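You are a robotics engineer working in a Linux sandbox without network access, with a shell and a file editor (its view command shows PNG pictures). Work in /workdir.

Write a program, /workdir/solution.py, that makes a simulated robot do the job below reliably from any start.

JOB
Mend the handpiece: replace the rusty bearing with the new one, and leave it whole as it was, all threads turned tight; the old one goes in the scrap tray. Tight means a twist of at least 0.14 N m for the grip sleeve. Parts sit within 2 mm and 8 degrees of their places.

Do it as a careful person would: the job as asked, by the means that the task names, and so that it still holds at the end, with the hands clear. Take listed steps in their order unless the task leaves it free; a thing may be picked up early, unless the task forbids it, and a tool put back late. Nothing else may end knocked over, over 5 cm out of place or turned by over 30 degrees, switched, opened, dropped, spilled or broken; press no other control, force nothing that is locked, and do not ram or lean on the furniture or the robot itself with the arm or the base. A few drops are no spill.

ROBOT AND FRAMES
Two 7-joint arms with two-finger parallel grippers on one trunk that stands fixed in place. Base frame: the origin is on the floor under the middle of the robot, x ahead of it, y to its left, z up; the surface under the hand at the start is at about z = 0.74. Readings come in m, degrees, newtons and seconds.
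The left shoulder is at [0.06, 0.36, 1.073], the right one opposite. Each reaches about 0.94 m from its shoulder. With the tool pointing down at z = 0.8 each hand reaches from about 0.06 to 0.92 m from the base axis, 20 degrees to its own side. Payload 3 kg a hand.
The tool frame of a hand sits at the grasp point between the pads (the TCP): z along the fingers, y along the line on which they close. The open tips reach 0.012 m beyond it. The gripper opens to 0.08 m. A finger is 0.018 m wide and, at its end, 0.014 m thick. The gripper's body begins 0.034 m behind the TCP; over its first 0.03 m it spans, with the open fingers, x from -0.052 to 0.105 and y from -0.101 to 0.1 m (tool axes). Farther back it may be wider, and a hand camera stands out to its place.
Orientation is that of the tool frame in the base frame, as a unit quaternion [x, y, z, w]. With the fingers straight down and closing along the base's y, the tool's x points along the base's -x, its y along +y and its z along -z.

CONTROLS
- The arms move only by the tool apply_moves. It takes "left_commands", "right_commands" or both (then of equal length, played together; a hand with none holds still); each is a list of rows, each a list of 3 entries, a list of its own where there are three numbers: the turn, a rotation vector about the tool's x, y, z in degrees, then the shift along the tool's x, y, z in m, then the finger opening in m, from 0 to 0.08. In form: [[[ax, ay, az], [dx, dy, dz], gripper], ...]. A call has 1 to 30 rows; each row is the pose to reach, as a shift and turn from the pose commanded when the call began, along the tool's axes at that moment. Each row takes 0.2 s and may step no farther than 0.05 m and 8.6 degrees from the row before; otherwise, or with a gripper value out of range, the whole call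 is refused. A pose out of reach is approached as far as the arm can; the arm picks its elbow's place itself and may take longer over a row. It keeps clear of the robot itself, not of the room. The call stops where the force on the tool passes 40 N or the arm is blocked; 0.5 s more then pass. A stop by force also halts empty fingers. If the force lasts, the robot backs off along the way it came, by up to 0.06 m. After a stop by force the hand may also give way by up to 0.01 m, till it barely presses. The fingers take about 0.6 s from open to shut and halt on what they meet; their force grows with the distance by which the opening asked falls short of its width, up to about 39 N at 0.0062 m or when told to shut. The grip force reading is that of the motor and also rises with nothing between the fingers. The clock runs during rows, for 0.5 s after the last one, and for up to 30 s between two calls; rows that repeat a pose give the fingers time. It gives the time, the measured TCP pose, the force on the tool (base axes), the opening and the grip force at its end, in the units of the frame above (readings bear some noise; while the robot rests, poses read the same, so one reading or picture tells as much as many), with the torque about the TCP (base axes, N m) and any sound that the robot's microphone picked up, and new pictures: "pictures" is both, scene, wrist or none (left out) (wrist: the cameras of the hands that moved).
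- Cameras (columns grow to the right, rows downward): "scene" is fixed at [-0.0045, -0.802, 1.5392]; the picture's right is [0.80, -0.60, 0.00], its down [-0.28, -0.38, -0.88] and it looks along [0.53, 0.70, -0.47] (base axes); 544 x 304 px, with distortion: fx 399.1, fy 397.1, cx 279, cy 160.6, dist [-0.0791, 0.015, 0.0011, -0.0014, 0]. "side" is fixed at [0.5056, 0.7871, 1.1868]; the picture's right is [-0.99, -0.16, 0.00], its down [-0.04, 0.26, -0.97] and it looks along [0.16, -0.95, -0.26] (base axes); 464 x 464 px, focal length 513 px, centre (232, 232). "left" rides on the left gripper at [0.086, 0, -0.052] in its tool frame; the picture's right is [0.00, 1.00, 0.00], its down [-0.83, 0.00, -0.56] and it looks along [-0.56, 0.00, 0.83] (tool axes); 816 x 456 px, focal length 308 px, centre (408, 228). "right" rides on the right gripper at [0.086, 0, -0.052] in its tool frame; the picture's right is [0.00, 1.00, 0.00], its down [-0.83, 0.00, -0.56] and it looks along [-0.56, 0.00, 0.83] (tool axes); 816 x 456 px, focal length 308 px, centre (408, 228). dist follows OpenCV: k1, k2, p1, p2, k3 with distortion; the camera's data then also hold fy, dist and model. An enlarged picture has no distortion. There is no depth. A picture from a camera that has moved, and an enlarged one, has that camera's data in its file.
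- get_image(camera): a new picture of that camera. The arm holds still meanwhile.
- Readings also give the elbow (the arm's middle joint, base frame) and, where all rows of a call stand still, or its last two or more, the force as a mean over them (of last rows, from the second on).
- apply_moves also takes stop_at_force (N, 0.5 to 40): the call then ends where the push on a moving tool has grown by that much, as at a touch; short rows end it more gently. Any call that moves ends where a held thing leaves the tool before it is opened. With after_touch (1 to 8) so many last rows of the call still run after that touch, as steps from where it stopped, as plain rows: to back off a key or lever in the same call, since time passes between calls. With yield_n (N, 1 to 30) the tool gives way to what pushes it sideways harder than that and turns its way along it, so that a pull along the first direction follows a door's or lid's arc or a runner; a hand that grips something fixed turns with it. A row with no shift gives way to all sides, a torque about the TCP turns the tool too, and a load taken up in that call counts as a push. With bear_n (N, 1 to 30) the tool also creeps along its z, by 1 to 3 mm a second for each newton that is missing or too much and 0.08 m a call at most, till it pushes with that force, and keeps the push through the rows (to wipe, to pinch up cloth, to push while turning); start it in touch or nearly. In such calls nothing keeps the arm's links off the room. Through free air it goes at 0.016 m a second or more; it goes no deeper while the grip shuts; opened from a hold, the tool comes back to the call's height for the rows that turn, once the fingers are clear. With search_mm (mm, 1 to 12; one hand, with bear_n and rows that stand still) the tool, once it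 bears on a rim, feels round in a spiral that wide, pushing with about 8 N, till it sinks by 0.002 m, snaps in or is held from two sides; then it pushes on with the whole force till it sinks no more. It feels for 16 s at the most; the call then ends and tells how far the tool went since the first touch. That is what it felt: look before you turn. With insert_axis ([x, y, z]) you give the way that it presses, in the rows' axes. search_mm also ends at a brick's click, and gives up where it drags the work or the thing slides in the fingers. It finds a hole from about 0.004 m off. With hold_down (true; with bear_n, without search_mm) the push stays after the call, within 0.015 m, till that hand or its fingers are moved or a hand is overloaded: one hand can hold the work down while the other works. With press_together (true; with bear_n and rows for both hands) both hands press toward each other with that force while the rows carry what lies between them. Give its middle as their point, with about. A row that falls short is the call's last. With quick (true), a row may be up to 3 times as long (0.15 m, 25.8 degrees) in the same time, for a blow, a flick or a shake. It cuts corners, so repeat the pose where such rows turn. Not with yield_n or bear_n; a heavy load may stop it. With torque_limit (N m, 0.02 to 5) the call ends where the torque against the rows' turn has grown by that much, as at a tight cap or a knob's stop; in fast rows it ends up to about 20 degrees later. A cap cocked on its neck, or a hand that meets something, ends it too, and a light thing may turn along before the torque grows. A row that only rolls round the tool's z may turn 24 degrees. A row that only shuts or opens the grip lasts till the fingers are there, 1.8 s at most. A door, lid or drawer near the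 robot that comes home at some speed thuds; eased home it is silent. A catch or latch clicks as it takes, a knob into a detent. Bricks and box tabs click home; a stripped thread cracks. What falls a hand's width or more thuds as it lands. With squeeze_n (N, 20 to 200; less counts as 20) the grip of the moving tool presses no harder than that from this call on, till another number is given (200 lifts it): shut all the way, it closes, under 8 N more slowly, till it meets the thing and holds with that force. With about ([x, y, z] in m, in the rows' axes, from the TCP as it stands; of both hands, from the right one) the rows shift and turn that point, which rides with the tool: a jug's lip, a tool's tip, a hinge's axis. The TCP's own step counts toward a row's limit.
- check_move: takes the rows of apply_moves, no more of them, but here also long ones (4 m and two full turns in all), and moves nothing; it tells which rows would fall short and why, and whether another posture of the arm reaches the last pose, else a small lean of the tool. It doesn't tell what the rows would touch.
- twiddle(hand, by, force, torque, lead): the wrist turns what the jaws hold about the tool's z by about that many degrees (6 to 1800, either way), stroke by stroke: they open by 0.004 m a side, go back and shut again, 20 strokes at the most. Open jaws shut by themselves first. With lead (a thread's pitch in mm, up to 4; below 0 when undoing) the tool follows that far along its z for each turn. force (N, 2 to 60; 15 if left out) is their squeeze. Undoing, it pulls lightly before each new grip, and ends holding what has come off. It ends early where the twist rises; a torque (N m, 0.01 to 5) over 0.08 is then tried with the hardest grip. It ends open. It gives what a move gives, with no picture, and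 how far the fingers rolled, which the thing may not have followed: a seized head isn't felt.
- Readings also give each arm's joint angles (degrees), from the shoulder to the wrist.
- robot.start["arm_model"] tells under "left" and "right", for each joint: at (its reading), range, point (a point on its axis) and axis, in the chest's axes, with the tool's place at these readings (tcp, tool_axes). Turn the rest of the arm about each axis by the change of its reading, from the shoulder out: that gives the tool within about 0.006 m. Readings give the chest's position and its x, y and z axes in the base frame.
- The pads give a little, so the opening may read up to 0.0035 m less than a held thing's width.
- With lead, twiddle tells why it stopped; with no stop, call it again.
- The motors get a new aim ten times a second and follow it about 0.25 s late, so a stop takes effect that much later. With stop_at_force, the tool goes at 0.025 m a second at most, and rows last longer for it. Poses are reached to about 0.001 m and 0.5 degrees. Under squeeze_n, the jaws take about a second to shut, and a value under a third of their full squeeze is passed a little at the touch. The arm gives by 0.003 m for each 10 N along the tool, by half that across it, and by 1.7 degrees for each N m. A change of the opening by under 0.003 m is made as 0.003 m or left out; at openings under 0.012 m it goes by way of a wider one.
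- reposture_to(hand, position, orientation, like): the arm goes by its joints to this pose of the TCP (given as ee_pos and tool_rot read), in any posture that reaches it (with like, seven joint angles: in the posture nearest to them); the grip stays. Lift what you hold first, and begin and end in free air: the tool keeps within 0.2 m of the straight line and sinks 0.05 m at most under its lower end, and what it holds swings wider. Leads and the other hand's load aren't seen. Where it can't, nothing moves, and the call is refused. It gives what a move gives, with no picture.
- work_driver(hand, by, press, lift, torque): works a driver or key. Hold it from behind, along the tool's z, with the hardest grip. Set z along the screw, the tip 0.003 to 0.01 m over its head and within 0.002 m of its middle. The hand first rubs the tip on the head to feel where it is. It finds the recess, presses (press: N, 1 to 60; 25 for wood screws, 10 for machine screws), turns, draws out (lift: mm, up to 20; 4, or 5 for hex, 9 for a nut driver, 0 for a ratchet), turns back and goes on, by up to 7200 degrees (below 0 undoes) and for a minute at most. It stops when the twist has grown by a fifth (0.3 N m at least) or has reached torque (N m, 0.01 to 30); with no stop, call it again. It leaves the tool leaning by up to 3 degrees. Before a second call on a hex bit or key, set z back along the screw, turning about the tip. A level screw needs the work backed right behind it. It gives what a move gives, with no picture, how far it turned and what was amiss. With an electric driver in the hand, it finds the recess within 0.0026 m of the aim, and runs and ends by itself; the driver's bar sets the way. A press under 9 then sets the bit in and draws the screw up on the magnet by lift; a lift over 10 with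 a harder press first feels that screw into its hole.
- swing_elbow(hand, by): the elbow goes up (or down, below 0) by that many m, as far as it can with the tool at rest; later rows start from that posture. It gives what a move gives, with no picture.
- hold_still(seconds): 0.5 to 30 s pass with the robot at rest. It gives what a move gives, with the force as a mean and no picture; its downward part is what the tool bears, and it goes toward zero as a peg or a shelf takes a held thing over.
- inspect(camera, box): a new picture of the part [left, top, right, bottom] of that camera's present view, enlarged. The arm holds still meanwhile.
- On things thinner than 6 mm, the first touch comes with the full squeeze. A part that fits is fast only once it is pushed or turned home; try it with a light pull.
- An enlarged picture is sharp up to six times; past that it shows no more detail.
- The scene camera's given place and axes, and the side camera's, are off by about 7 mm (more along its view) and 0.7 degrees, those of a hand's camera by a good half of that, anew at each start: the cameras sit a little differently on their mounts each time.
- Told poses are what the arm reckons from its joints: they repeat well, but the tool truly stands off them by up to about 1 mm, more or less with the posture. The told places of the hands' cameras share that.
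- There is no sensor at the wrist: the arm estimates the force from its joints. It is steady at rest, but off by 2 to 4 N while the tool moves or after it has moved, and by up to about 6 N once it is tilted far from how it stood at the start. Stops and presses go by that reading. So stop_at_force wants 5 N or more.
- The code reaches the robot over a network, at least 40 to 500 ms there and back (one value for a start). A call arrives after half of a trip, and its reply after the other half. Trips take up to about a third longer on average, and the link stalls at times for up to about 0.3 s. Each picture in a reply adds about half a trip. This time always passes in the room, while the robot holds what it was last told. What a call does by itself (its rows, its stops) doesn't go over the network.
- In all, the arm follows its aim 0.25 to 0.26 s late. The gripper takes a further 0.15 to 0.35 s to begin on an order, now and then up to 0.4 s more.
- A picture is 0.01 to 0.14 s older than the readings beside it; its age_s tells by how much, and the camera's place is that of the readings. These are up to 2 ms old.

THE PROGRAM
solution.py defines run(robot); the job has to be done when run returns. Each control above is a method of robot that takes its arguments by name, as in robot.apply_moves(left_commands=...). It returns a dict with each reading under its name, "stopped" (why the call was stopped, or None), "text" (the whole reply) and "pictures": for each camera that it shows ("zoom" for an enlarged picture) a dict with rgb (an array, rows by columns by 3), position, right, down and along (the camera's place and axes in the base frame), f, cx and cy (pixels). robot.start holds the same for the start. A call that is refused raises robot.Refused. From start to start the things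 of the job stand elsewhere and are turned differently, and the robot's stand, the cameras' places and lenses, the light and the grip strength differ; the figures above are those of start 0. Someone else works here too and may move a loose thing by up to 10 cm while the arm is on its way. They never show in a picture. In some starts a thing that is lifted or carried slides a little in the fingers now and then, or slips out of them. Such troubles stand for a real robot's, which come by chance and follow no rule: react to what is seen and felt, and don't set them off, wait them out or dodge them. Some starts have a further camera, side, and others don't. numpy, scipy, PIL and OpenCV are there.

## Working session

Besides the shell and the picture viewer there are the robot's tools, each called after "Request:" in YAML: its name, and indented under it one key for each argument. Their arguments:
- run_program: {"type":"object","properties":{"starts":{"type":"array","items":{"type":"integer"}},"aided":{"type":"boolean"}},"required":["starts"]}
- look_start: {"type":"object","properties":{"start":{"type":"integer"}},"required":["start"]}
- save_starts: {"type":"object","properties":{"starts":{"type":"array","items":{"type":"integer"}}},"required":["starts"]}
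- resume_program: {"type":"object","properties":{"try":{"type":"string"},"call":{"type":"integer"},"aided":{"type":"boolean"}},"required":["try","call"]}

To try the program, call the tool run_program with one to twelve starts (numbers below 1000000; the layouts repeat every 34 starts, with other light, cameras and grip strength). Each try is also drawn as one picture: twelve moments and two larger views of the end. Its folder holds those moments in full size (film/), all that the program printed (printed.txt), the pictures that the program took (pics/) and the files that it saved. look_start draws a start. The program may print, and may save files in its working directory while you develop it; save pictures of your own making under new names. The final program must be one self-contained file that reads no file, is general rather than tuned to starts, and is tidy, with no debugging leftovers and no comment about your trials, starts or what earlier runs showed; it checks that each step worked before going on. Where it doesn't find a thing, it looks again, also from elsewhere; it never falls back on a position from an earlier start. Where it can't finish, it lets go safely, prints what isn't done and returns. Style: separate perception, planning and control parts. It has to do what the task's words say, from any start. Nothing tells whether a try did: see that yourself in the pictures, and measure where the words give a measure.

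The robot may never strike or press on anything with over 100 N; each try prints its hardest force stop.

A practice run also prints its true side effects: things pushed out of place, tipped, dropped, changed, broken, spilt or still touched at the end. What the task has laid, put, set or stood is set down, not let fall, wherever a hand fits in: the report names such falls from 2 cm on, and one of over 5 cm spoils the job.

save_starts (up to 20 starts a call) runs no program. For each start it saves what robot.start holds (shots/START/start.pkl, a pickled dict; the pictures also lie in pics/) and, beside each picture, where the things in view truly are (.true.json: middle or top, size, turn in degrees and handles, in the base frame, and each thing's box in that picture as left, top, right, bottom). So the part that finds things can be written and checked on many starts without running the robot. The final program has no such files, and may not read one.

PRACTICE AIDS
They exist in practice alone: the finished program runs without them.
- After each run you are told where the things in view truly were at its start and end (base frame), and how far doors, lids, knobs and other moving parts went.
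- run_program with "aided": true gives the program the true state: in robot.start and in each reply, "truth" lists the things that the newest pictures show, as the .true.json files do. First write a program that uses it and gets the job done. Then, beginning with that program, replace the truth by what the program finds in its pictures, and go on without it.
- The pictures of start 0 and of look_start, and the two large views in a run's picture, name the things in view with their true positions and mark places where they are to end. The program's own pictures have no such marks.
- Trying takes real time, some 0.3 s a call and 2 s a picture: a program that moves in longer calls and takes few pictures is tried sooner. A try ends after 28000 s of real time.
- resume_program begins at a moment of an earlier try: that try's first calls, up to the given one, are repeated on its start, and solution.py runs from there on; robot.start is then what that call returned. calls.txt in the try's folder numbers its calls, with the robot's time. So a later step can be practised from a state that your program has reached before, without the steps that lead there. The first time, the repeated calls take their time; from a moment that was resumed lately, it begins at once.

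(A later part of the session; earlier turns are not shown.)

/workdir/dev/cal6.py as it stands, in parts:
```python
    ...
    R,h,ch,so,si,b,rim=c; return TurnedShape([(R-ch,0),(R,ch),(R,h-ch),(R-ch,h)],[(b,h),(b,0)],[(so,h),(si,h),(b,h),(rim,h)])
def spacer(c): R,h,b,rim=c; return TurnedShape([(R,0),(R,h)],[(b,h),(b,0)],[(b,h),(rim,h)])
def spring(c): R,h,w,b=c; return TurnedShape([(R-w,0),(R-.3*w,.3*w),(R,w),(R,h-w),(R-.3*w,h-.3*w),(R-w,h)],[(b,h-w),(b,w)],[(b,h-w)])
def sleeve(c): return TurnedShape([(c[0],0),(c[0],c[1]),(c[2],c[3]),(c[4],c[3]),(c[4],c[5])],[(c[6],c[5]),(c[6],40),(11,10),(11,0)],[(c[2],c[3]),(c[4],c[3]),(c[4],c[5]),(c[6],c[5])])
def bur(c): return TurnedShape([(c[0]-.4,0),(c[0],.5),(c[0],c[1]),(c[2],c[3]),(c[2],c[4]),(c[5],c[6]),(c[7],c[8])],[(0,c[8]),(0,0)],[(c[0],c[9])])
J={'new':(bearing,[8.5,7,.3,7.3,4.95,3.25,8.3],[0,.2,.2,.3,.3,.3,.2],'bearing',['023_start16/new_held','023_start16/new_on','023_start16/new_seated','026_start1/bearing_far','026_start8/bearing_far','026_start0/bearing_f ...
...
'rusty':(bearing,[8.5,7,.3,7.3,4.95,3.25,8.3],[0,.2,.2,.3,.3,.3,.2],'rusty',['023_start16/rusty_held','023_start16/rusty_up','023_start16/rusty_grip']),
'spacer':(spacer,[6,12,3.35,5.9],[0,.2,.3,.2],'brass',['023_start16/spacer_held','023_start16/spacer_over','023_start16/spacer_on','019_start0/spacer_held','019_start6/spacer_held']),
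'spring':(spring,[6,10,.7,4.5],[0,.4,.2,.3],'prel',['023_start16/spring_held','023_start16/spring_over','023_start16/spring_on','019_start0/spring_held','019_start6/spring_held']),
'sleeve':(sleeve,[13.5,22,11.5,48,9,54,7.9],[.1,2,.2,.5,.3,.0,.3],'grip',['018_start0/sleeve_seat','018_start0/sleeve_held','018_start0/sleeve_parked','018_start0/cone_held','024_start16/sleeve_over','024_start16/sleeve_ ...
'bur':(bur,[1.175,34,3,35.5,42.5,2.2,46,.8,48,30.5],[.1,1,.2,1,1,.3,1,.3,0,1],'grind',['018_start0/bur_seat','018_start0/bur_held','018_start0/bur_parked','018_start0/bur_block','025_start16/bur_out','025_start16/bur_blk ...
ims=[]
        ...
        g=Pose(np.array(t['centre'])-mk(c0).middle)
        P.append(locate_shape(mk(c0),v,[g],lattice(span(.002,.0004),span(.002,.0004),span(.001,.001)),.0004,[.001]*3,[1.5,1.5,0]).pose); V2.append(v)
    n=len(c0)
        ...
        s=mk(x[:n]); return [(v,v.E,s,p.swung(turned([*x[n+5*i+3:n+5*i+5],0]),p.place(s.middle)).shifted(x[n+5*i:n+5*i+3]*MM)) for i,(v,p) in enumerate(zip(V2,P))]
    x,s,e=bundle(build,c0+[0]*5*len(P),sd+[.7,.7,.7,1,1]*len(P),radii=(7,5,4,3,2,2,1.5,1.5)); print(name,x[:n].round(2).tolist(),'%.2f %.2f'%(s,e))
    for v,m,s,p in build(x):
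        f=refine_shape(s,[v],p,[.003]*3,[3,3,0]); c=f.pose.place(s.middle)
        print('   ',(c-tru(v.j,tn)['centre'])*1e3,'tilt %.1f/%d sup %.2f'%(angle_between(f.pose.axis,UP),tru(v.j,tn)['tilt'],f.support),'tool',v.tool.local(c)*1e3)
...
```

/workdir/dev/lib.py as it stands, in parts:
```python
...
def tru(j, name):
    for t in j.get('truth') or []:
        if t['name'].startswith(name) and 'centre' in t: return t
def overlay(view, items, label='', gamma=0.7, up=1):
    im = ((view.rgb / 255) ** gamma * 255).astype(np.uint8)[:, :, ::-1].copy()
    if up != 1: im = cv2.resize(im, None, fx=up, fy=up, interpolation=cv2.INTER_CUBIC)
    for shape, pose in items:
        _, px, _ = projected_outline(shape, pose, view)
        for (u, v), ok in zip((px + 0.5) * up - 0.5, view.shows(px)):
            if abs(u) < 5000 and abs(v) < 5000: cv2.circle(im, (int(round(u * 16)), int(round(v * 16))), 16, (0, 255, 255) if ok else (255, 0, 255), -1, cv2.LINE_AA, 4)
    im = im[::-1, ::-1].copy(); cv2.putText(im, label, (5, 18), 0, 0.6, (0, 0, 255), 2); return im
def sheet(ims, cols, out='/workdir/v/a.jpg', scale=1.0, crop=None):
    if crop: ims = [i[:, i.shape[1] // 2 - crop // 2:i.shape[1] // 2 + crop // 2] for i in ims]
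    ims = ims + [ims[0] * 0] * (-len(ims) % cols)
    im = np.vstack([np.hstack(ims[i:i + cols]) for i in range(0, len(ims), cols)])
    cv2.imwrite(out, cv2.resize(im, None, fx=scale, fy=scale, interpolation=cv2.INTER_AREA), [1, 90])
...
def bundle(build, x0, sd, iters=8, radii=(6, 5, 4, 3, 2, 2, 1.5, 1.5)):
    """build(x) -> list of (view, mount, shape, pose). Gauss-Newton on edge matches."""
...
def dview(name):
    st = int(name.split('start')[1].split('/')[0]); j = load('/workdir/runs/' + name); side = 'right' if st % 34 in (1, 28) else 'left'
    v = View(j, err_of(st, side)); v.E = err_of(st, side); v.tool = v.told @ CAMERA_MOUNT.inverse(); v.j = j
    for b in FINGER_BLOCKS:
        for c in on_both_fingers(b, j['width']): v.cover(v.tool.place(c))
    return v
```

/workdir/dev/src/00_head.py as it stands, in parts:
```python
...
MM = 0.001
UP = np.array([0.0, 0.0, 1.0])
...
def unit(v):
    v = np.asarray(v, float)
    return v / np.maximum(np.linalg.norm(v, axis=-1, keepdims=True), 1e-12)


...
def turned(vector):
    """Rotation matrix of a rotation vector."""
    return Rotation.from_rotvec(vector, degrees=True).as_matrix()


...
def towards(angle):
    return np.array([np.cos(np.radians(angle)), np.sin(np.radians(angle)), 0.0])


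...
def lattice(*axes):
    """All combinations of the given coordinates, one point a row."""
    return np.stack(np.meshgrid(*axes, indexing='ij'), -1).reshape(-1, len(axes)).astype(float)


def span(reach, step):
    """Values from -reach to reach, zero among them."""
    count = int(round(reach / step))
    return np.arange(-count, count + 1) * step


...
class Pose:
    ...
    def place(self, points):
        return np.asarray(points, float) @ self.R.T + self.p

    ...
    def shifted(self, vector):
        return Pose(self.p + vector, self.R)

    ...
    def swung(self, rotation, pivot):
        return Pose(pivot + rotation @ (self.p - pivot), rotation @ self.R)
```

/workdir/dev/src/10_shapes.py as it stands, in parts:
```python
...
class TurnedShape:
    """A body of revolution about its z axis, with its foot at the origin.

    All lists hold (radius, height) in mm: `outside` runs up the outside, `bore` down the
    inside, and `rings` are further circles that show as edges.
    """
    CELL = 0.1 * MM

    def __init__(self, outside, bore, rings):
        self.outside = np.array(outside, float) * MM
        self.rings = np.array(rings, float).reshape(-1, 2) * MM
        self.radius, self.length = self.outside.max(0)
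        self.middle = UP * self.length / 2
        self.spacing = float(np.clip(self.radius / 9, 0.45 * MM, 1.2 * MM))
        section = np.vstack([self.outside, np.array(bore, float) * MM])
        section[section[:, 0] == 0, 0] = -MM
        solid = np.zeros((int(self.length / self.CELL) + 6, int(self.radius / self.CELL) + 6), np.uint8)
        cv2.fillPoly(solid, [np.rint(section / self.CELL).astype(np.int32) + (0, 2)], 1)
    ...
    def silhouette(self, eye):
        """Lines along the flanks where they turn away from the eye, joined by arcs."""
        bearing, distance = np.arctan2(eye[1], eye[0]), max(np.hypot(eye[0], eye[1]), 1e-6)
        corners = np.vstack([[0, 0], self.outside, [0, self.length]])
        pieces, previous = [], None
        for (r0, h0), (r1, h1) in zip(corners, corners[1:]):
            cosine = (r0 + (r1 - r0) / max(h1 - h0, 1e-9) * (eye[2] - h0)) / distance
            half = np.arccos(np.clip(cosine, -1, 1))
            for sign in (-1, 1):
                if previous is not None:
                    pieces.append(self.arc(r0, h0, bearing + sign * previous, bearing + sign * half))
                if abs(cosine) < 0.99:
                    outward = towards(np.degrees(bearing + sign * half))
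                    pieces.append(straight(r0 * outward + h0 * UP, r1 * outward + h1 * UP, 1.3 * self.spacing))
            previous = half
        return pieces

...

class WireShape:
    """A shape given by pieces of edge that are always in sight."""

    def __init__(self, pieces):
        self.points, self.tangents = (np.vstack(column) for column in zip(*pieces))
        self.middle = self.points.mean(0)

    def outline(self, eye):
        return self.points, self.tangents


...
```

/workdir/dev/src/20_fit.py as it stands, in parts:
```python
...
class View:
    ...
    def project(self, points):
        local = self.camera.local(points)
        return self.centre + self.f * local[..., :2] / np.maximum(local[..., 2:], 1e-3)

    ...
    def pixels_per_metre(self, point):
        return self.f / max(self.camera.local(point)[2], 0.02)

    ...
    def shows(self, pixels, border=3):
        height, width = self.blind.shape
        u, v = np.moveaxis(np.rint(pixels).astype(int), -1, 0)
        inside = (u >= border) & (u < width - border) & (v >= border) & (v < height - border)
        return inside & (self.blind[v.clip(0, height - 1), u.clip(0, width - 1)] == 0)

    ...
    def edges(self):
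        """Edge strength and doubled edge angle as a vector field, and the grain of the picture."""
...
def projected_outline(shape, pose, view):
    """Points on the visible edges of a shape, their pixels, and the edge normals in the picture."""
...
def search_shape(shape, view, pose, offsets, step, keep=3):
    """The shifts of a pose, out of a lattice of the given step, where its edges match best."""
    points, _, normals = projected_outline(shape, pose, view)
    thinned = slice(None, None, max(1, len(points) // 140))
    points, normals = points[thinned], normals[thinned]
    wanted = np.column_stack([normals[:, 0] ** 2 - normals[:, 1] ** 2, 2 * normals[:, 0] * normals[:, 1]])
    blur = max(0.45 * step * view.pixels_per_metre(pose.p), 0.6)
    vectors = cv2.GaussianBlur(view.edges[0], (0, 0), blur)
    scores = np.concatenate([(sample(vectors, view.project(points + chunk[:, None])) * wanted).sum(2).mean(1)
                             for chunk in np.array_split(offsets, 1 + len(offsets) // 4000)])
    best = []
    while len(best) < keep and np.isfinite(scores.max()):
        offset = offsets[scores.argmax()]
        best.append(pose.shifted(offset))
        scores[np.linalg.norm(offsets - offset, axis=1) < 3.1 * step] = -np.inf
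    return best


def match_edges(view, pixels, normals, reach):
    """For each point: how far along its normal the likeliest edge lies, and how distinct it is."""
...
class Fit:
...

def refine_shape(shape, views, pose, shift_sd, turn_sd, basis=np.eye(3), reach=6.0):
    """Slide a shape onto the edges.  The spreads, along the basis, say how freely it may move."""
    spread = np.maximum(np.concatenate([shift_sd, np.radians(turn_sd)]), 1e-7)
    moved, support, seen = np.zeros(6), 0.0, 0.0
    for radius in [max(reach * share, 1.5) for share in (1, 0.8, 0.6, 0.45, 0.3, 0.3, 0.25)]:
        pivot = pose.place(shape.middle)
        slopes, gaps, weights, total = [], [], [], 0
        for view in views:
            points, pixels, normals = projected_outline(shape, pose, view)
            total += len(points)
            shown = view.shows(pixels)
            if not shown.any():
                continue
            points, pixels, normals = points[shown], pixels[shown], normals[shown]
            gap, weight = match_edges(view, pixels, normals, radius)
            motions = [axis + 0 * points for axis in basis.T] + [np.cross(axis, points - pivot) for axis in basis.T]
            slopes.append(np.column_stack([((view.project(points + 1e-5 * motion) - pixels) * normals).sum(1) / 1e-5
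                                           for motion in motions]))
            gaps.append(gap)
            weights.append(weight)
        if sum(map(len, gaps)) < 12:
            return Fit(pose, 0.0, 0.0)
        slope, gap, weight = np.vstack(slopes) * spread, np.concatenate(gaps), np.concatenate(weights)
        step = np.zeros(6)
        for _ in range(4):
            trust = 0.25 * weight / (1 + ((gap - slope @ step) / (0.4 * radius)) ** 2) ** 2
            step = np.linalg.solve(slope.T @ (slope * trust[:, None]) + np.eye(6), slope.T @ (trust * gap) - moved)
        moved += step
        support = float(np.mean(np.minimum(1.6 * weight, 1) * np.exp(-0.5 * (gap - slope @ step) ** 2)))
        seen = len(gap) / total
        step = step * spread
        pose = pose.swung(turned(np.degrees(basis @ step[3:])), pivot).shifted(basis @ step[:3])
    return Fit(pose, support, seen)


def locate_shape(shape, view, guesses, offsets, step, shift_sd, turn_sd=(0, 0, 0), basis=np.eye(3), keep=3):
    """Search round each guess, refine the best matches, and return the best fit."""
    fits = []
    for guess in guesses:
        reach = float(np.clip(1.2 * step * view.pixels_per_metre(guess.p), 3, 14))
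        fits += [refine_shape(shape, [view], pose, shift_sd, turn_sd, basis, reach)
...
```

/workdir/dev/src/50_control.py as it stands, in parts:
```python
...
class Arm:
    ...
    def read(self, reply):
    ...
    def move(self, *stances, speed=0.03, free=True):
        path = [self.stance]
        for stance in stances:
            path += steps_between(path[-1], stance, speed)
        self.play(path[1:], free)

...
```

View /workdir/v/b.jpg

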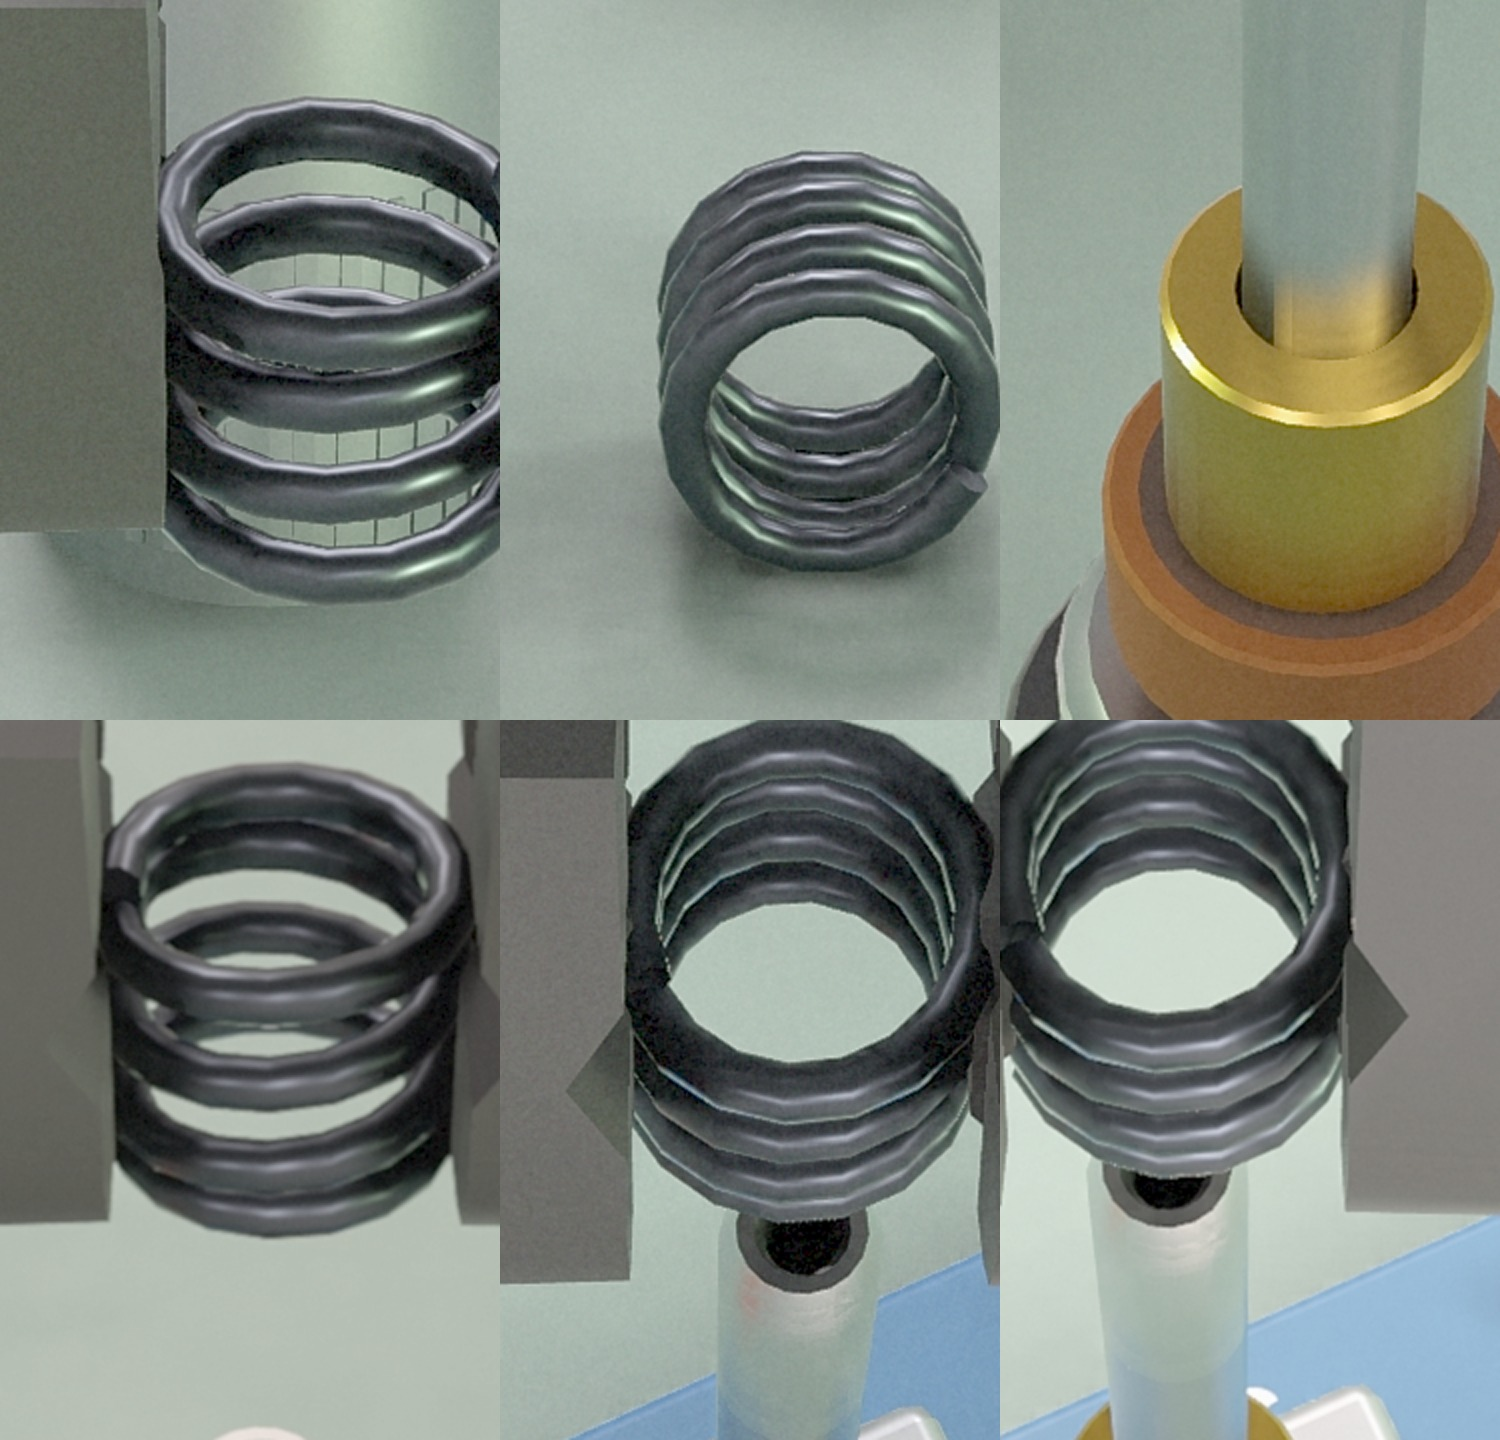

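```bash
cd /workdir/dev; python3 - <<'E'
s=open('src/10_shapes.py').read()
s=s.replace('''    CELL = 0.1 * MM

''','''    CELL = 0.1 * MM
    spins, spin_sd, size_sd = [0], 0.0, 0.015

''')
s=s.replace("corners = np.vstack([[0, 0], self.outside, [0, self.length]])","corners = np.vstack([[0, self.outside[0, 1]], self.outside, [0, self.length]])")
s=s.replace('''class WireShape:
    """A shape given by pieces of edge that are always in sight."""
''','''class CoilShape:
    """A spring about its z axis, with its foot at the origin and some of each end wound flat.  Sizes in mm."""
    spins, spin_sd, size_sd = range(0, 360, 45), 20.0, 0.015

    def __init__(self, radius, length, wire, turns, flat):
        self.radius, self.length, self.wire = radius * MM, length * MM, wire * MM / 2
        self.middle = UP * self.length / 2
        wound = np.linspace(0, turns, 160)
        heights = np.interp(wound, [flat, turns - flat], [self.wire, self.length - self.wire])
        self.line = np.array([(self.radius - self.wire) * towards(360 * turn) for turn in wound]) + np.outer(heights, UP)

    def outline(self, eye):
        tangents = unit(np.gradient(self.line, axis=0))
        aside = self.wire * unit(np.cross(tangents, eye - self.line))
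        points = np.vstack([self.line + aside, self.line - aside])
        offsets = self.line - points[:, None]
        nearer = np.einsum('ijk,ik->ij', offsets, unit(eye - points))
        hidden = ((nearer > self.wire) & ((offsets ** 2).sum(2) - nearer ** 2 < 0.9 * self.wire ** 2)).any(1)
        return points[~hidden], np.vstack([tangents, tangents])[~hidden]


class WireShape:
    """A shape given by pieces of edge that are always in sight."""
    spins, spin_sd, size_sd = [0], 0.0, 0.0
''')
open('src/10_shapes.py','w').write(s)
s=open('src/20_fit.py').read()
s=s.replace('''    """The shifts of a pose, out of a lattice of the given step, where its edges match best."""''','''    """The shifts of a pose, out of a lattice of the given step, where its edges match best, with their scores."""''')
s=s.replace("best.append(pose.shifted(offset))","best.append((scores.max(), pose.shifted(offset)))")
a=s.index('def refine_shape')
s=s[:a]+'''def refine_shape(shape, views, pose, shift_sd, turn_sd, basis=np.eye(3), reach=6.0):
    """Slide a shape onto the edges.  The spreads, along the basis, say how freely it may move.

    The shape may also spin about its axis, and seem a little larger or smaller than it is.
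    """
    spread = np.maximum([*shift_sd, *np.radians([*turn_sd, shape.spin_sd]), shape.size_sd], 1e-7)
    moved, support, seen = np.zeros(8), 0.0, 0.0
    for radius in [max(reach * share, 1.5) for share in (1, 0.8, 0.6, 0.45, 0.3, 0.3, 0.25)]:
        pivot, pivots = pose.place(shape.middle), np.vstack([basis.T, pose.axis])
        slopes, gaps, weights, total = [], [], [], 0
        for view in views:
            points, pixels, normals = projected_outline(shape, pose, view)
            total += len(points)
            shown = view.shows(pixels)
            if not shown.any():
                continue
            points, pixels, normals = points[shown], pixels[shown], normals[shown]
            gap, weight = match_edges(view, pixels, normals, radius)
            motions = [*basis.T, *(np.cross(axis, points - pivot) for axis in pivots), points - pivot]
            slopes.append(np.column_stack([((view.project(points + 1e-5 * motion) - pixels) * normals).sum(1) / 1e-5
                                           for motion in motions]))
            gaps.append(gap)
            weights.append(weight)
        if sum(map(len, gaps)) < 12:
            return Fit(pose, 0.0, 0.0)
        slope, gap, weight = np.vstack(slopes) * spread, np.concatenate(gaps), np.concatenate(weights)
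        step = np.zeros(8)
        for _ in range(4):
            trust = 0.25 * weight / (1 + ((gap - slope @ step) / (0.4 * radius)) ** 2) ** 2
            step = np.linalg.solve(slope.T @ (slope * trust[:, None]) + np.eye(8), slope.T @ (trust * gap) - moved)
        moved[:7] += step[:7]
        support = float(np.mean(np.minimum(1.6 * weight, 1) * np.exp(-0.5 * (gap - slope @ step) ** 2)))
        seen = len(gap) / total
        step = step * spread
        pose = pose.swung(turned(np.degrees(step[3:7] @ pivots)), pivot).shifted(basis @ step[:3])
    return Fit(pose, support, seen)


def locate_shape(shape, view, guesses, offsets, step, shift_sd, turn_sd=(0, 0, 0), basis=np.eye(3), keep=5):
    """Search round each guess, refine the best matches, and return the best fit."""
    spun = [Pose(guess.p, guess.R @ turned(spin * UP)) for guess in guesses for spin in shape.spins]
    matches = sorted((match for pose in spun for match in search_shape(shape, view, pose, offsets, step)),
                     key=lambda match: -match[0])
    reach = float(np.clip(1.2 * step * view.pixels_per_metre(guesses[0].p), 3, 14))
    fits = [refine_shape(shape, [view], pose, shift_sd, turn_sd, basis, reach) for _, pose in matches[:keep]]
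    return max(fits, key=lambda fit: fit.support * min(1.0, 0.5 + fit.seen))
'''
open('src/20_fit.py','w').write(s)
s=open('cal6.py').read()
s=s.replace("def spacer(c): R,h,b,rim=c; return TurnedShape([(R,0),(R,h)],[(b,h),(b,0)],[(b,h),(rim,h)])","def spacer(c): R,h,b,ch=c; return TurnedShape([(R-ch,0),(R,ch),(R,h-ch),(R-ch,h)],[(b,h),(b,0)],[(b,h),(R-ch,h),(R,h-ch)])")
s=s.replace("[6,12,3.35,5.9],[0,.2,.3,.2]","[6,12,3.35,.3],[0,.2,.3,.1]")
s=s.replace("def spring(c): R,h,w,b=c;","def spring(c): return CoilShape(*c)\ndef spring0(c): R,h,w,b=c;").replace("[6,10,.7,4.5],[0,.4,.2,.3]","[6,10,1.5,4,.6],[0,.3,.2,.03,.2]")
s=s.replace("def bur(c): return TurnedShape([(c[0]-.4,0),(c[0],.5),(c[0],c[1]),(c[2],c[3]),(c[2],c[4]),(c[5],c[6]),(c[7],c[8])],[(0,c[8]),(0,0)],[(c[0],c[9])])",
"def bur(c): return TurnedShape([(c[0]-.3,0),(c[0],.3),(c[0],c[1]),(c[10],c[1]+.1),(c[2],c[3]),(c[2],c[4]),(c[5],c[6]),(c[11],47.5),(c[7],c[8])],[(0,c[8]),(0,0)],[(c[0],c[9])])")
s=s.replace("[1.175,34,3,35.5,42.5,2.2,46,.8,48,30.5],[.1,1,.2,1,1,.3,1,.3,0,1]","[1.175,33.8,3,35.5,43,2.5,45.5,.8,48.7,30.5,2,1.6],[.05,.5,.1,1,1,.3,0,.3,.3,1,.4,.3]")
s=s.replace("[.001]*3,[1.5,1.5,0]).pose","[.001,.001,.0003],[1.5,1.5,0]).pose").replace("span(.001,.001)),.0004","[0]),.0004").replace("[.7,.7,.7,1,1]","[.7,.7,.3,1,1]").replace("[.003]*3,[3,3,0]","[.003,.003,.0003],[3,3,0]")
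open('cal6.py','w').write(s)
E
python3 cal6.py spacer spring bur
```

```text
spacer [6.0, 12.07, 3.27, 0.31] 0.78 0.29
    [0.032 0.046 0.222] tilt 0.4/0 sup 0.92 tool [ 0.091  0.026 10.72 ]
    [ 0.1    0.171 -0.172] tilt 0.5/0 sup 0.89 tool [-0.267 -0.015 11.124]
    [ 0.231 -0.292  0.154] tilt 3.0/3 sup 0.72 tool [ 0.173  0.662 80.2  ]
    [ 0.855 -0.78   0.131] tilt 0.1/0 sup 0.87 tool [-4.365  0.014  8.642]
    [-0.341 -1.2    0.102] tilt 1.0/0 sup 0.60 tool [-5.457  0.087  9.391]
spring [6.0, 9.99, 1.53, 4.0, 0.58] 0.60 0.77
    [ 1.762  0.574 -0.039] tilt 0.4/0 sup 0.59 tool [ 1.389 -0.192  7.856]
    [ 1.218 -0.046 -0.021] tilt 1.0/0 sup 0.59 tool [ 1.021 -0.109  8.543]
    [ 0.424 -0.278 -0.043] tilt 1.1/3 sup 0.53 tool [ 0.129  0.945 69.759]
    [ 1.385 -0.054 -0.079] tilt 0.3/1 sup 0.62 tool [-4.736  0.022  9.361]
    [-1.13  -0.189 -0.006] tilt 1.2/0 sup 0.74 tool [-5.736  0.06  10.484]
bur [1.17, 33.82, 2.98, 35.37, 43.36, 2.48, 45.5, 0.86, 48.76, 30.42, 2.12, 1.64] 0.65 0.40
    [ 0.215 -0.616  0.036] tilt 0.9/0 sup 0.48 tool [-19.635   0.72   50.266]
    [ 0.619 -0.937  0.034] tilt 0.5/0 sup 0.96 tool [-9.715  0.098 22.853]
    [ 0.616 -0.542  0.031] tilt 1.9/2 sup 0.55 tool [-18.641  -0.533  51.338]
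    [ 1.028 -0.53  -0.017] tilt 0.5/0 sup 0.96 tool [-8.916  0.099 22.238]
    [2.313 0.456 0.126] tilt 0.4/0 sup 0.73 tool [-2.087 -0.105 19.035]
    [ 0.48  -0.177 -0.017] tilt 0.5/1 sup 0.75 tool [ 1.629 -0.128 36.419]
    [ 0.407 -0.103  0.06 ] tilt 0.9/0 sup 0.53 tool [-0.873 -0.893 47.838]
    [ 0.709 -0.22   0.048] tilt 0.9/0 sup 0.57 tool [ 0.974 -0.266 47.363]
```

View /workdir/v/a.jpg

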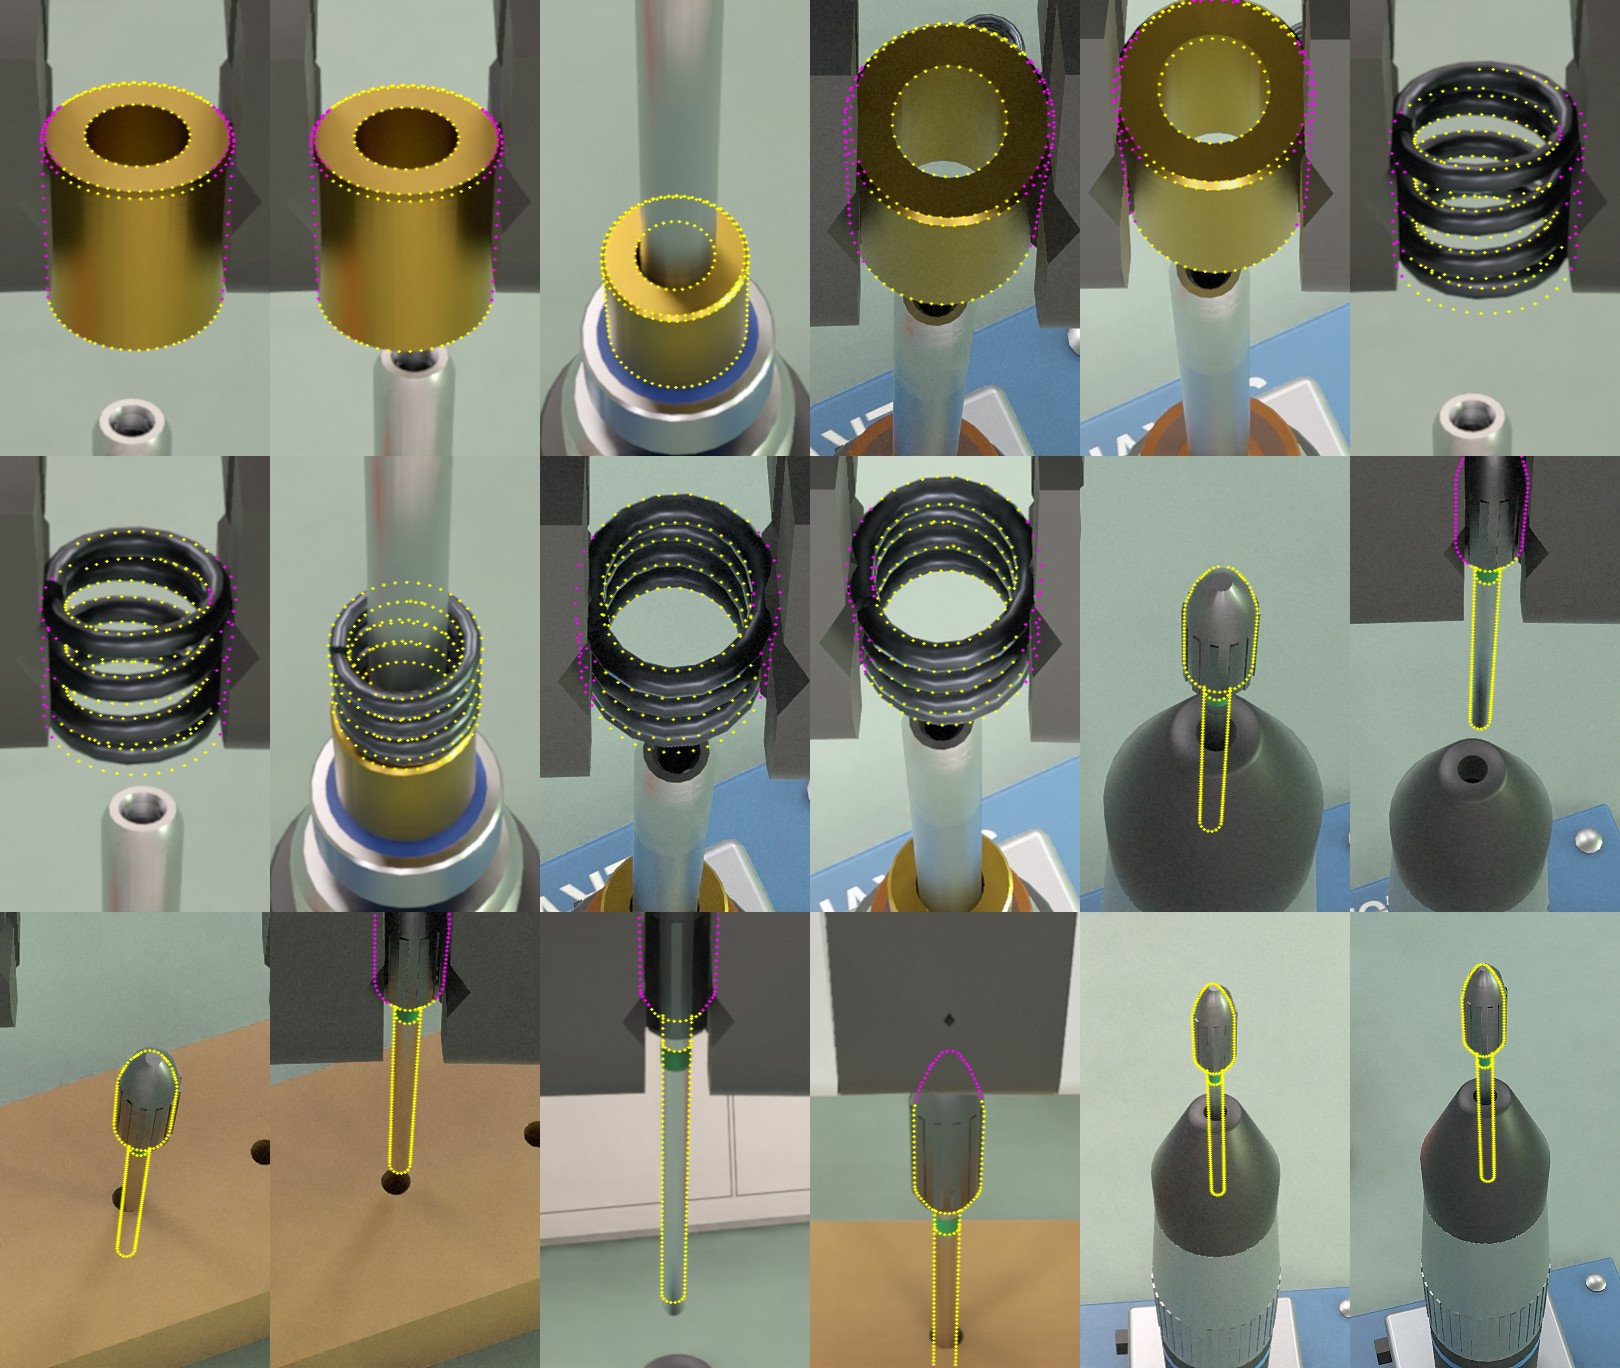

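```bash
cd /workdir/dev; cat > cal7.py <<'E'
from lib import *
V=[dview(f) for f in ['023_start16/spring_held','023_start16/spring_on','019_start0/spring_held','019_start6/spring_held']]
def mk(c,hand):
    s=CoilShape(*c); s.line[:,1]*=hand; return s
res=[]
for hand in (1,-1):
  for turns in (4,4.25,4.5):
    for flat in (0,.5,.75):
      for L in (9.3,10):
        s=mk([6,L,1.5,turns,flat],hand); sc=[]
        for v in V[:3:2]:
            g=Pose(np.array(tru(v.j,'prel')['centre'])-s.middle)
            f=locate_shape(s,v,[g],lattice(span(.0016,.0004),span(.0012,.0004),[0]),.0004,[.001,.001,.0003],[1.5,1.5,0],keep=4); sc.append(f.support)
        res.append((round(np.mean(sc),3),hand,turns,flat,L,np.round(sc,2)))
for r in sorted(res,key=lambda r:-r[0])[:8]: print(r)
_,hand,turns,flat,L,_=max(res,key=lambda r:r[0]); c0=[6,L,1.5,turns,flat]
P=[locate_shape(mk(c0,hand),v,[Pose(np.array(tru(v.j,'prel')['centre'])-mk(c0,hand).middle)],lattice(span(.0016,.0004),span(.0012,.0004),[0]),.0004,[.001,.001,.0003],[1.5,1.5,0],keep=8).pose for v in V]
def build(x):
    s=mk(x[:5],hand); return [(v,v.E,s,p.swung(turned(x[5+6*i+3:5+6*i+6]*[1,1,10]),p.place(s.middle)).shifted(x[5+6*i:5+6*i+3]*MM)) for i,(v,p) in enumerate(zip(V,P))]
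x,s,e=bundle(build,c0+[0]*6*len(P),[.1,.4,.2,.1,.2]+[.7,.7,.3,1,1,2]*len(P),radii=(7,5,4,3,2,2,1.5,1.5)); print(x[:5],s,e)
sheet([overlay(v,[(s,p)],up=2,gamma=.5)[60:860,816-230:816+230] for v,m,s,p in build(x)],4)
E
python3 cal7.py
```

```text
(np.float64(0.643), 1, 4.25, 0.75, 9.3, array([0.64, 0.65]))
(np.float64(0.63), 1, 4, 0.75, 9.3, array([0.59, 0.67]))
(np.float64(0.616), 1, 4, 0.5, 10, array([0.61, 0.62]))
(np.float64(0.613), 1, 4, 0.5, 9.3, array([0.56, 0.67]))
(np.float64(0.599), 1, 4.5, 0.75, 10, array([0.6, 0.6]))
(np.float64(0.596), 1, 4.5, 0.75, 9.3, array([0.57, 0.62]))
(np.float64(0.582), 1, 4.25, 0.5, 9.3, array([0.55, 0.62]))
(np.float64(0.582), 1, 4.5, 0, 10, array([0.6 , 0.56]))
[5.971 9.351 1.539 4.232 0.767] 0.6326011901921867 0.7347748249807114
```

View /workdir/v/a.jpg

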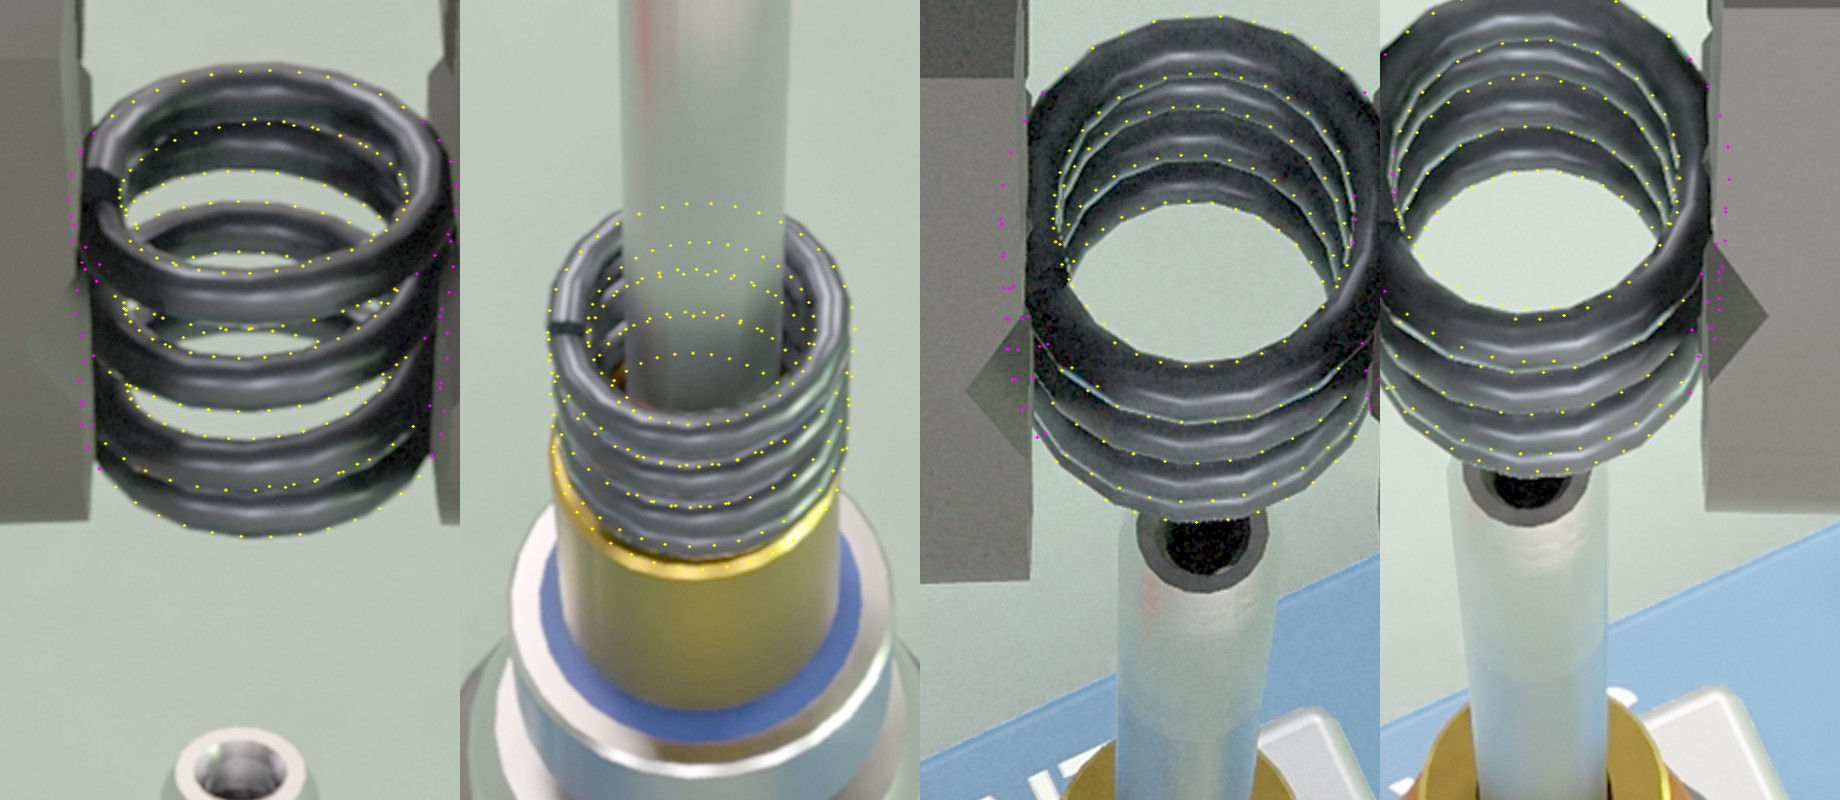

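```bash
cd /workdir/dev; python3 - <<'E'
s=open('src/10_shapes.py').read()
s=s.replace('''        nearer = np.einsum('ijk,ik->ij', offsets, unit(eye - points))
        hidden = ((nearer > self.wire) & ((offsets ** 2).sum(2) - nearer ** 2 < 0.9 * self.wire ** 2)).any(1)
''','''        along = np.einsum('ijk,ik->ij', offsets, unit(eye - points))
        hidden = ((abs(along) > 2 * self.wire) & ((offsets ** 2).sum(2) - along ** 2 < 1.4 * self.wire ** 2)).any(1)
''').replace('''    def outline(self, eye):
        tangents = unit(np.gradient''','''    def outline(self, eye):
        """Only the edges against the background: those between coils are lost among the gleams on the wire."""
        tangents = unit(np.gradient''').replace("np.linspace(0, turns, 160)","np.linspace(0, turns, 200)")
open('src/10_shapes.py','w').write(s)
s=open('cal7.py').read()
s=s.replace("for hand in (1,-1)","for hand in (1,-1)").replace("(4,4.25,4.5)","(4,)").replace("(0,.5,.75)","(.45,.6,.75)").replace("(9.3,10)","(9.4,9.7,10)").replace("keep=4","keep=8")
open('cal7.py','w').write(s)
E
python3 cal7.py
```

```text
(np.float64(0.692), 1, 4, 0.6, 9.4, array([0.68, 0.7 ]))
(np.float64(0.665), 1, 4, 0.75, 9.4, array([0.63, 0.7 ]))
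(np.float64(0.653), 1, 4, 0.6, 9.7, array([0.64, 0.66]))
(np.float64(0.647), 1, 4, 0.45, 10, array([0.6, 0.7]))
(np.float64(0.642), -1, 4, 0.6, 10, array([0.52, 0.77]))
(np.float64(0.635), 1, 4, 0.45, 9.7, array([0.6 , 0.67]))
(np.float64(0.632), -1, 4, 0.75, 9.7, array([0.54, 0.72]))
(np.float64(0.631), -1, 4, 0.6, 9.7, array([0.52, 0.74]))
[5.943 9.346 1.465 3.979 0.59 ] 0.6734129122175281 0.5730297762541969
```

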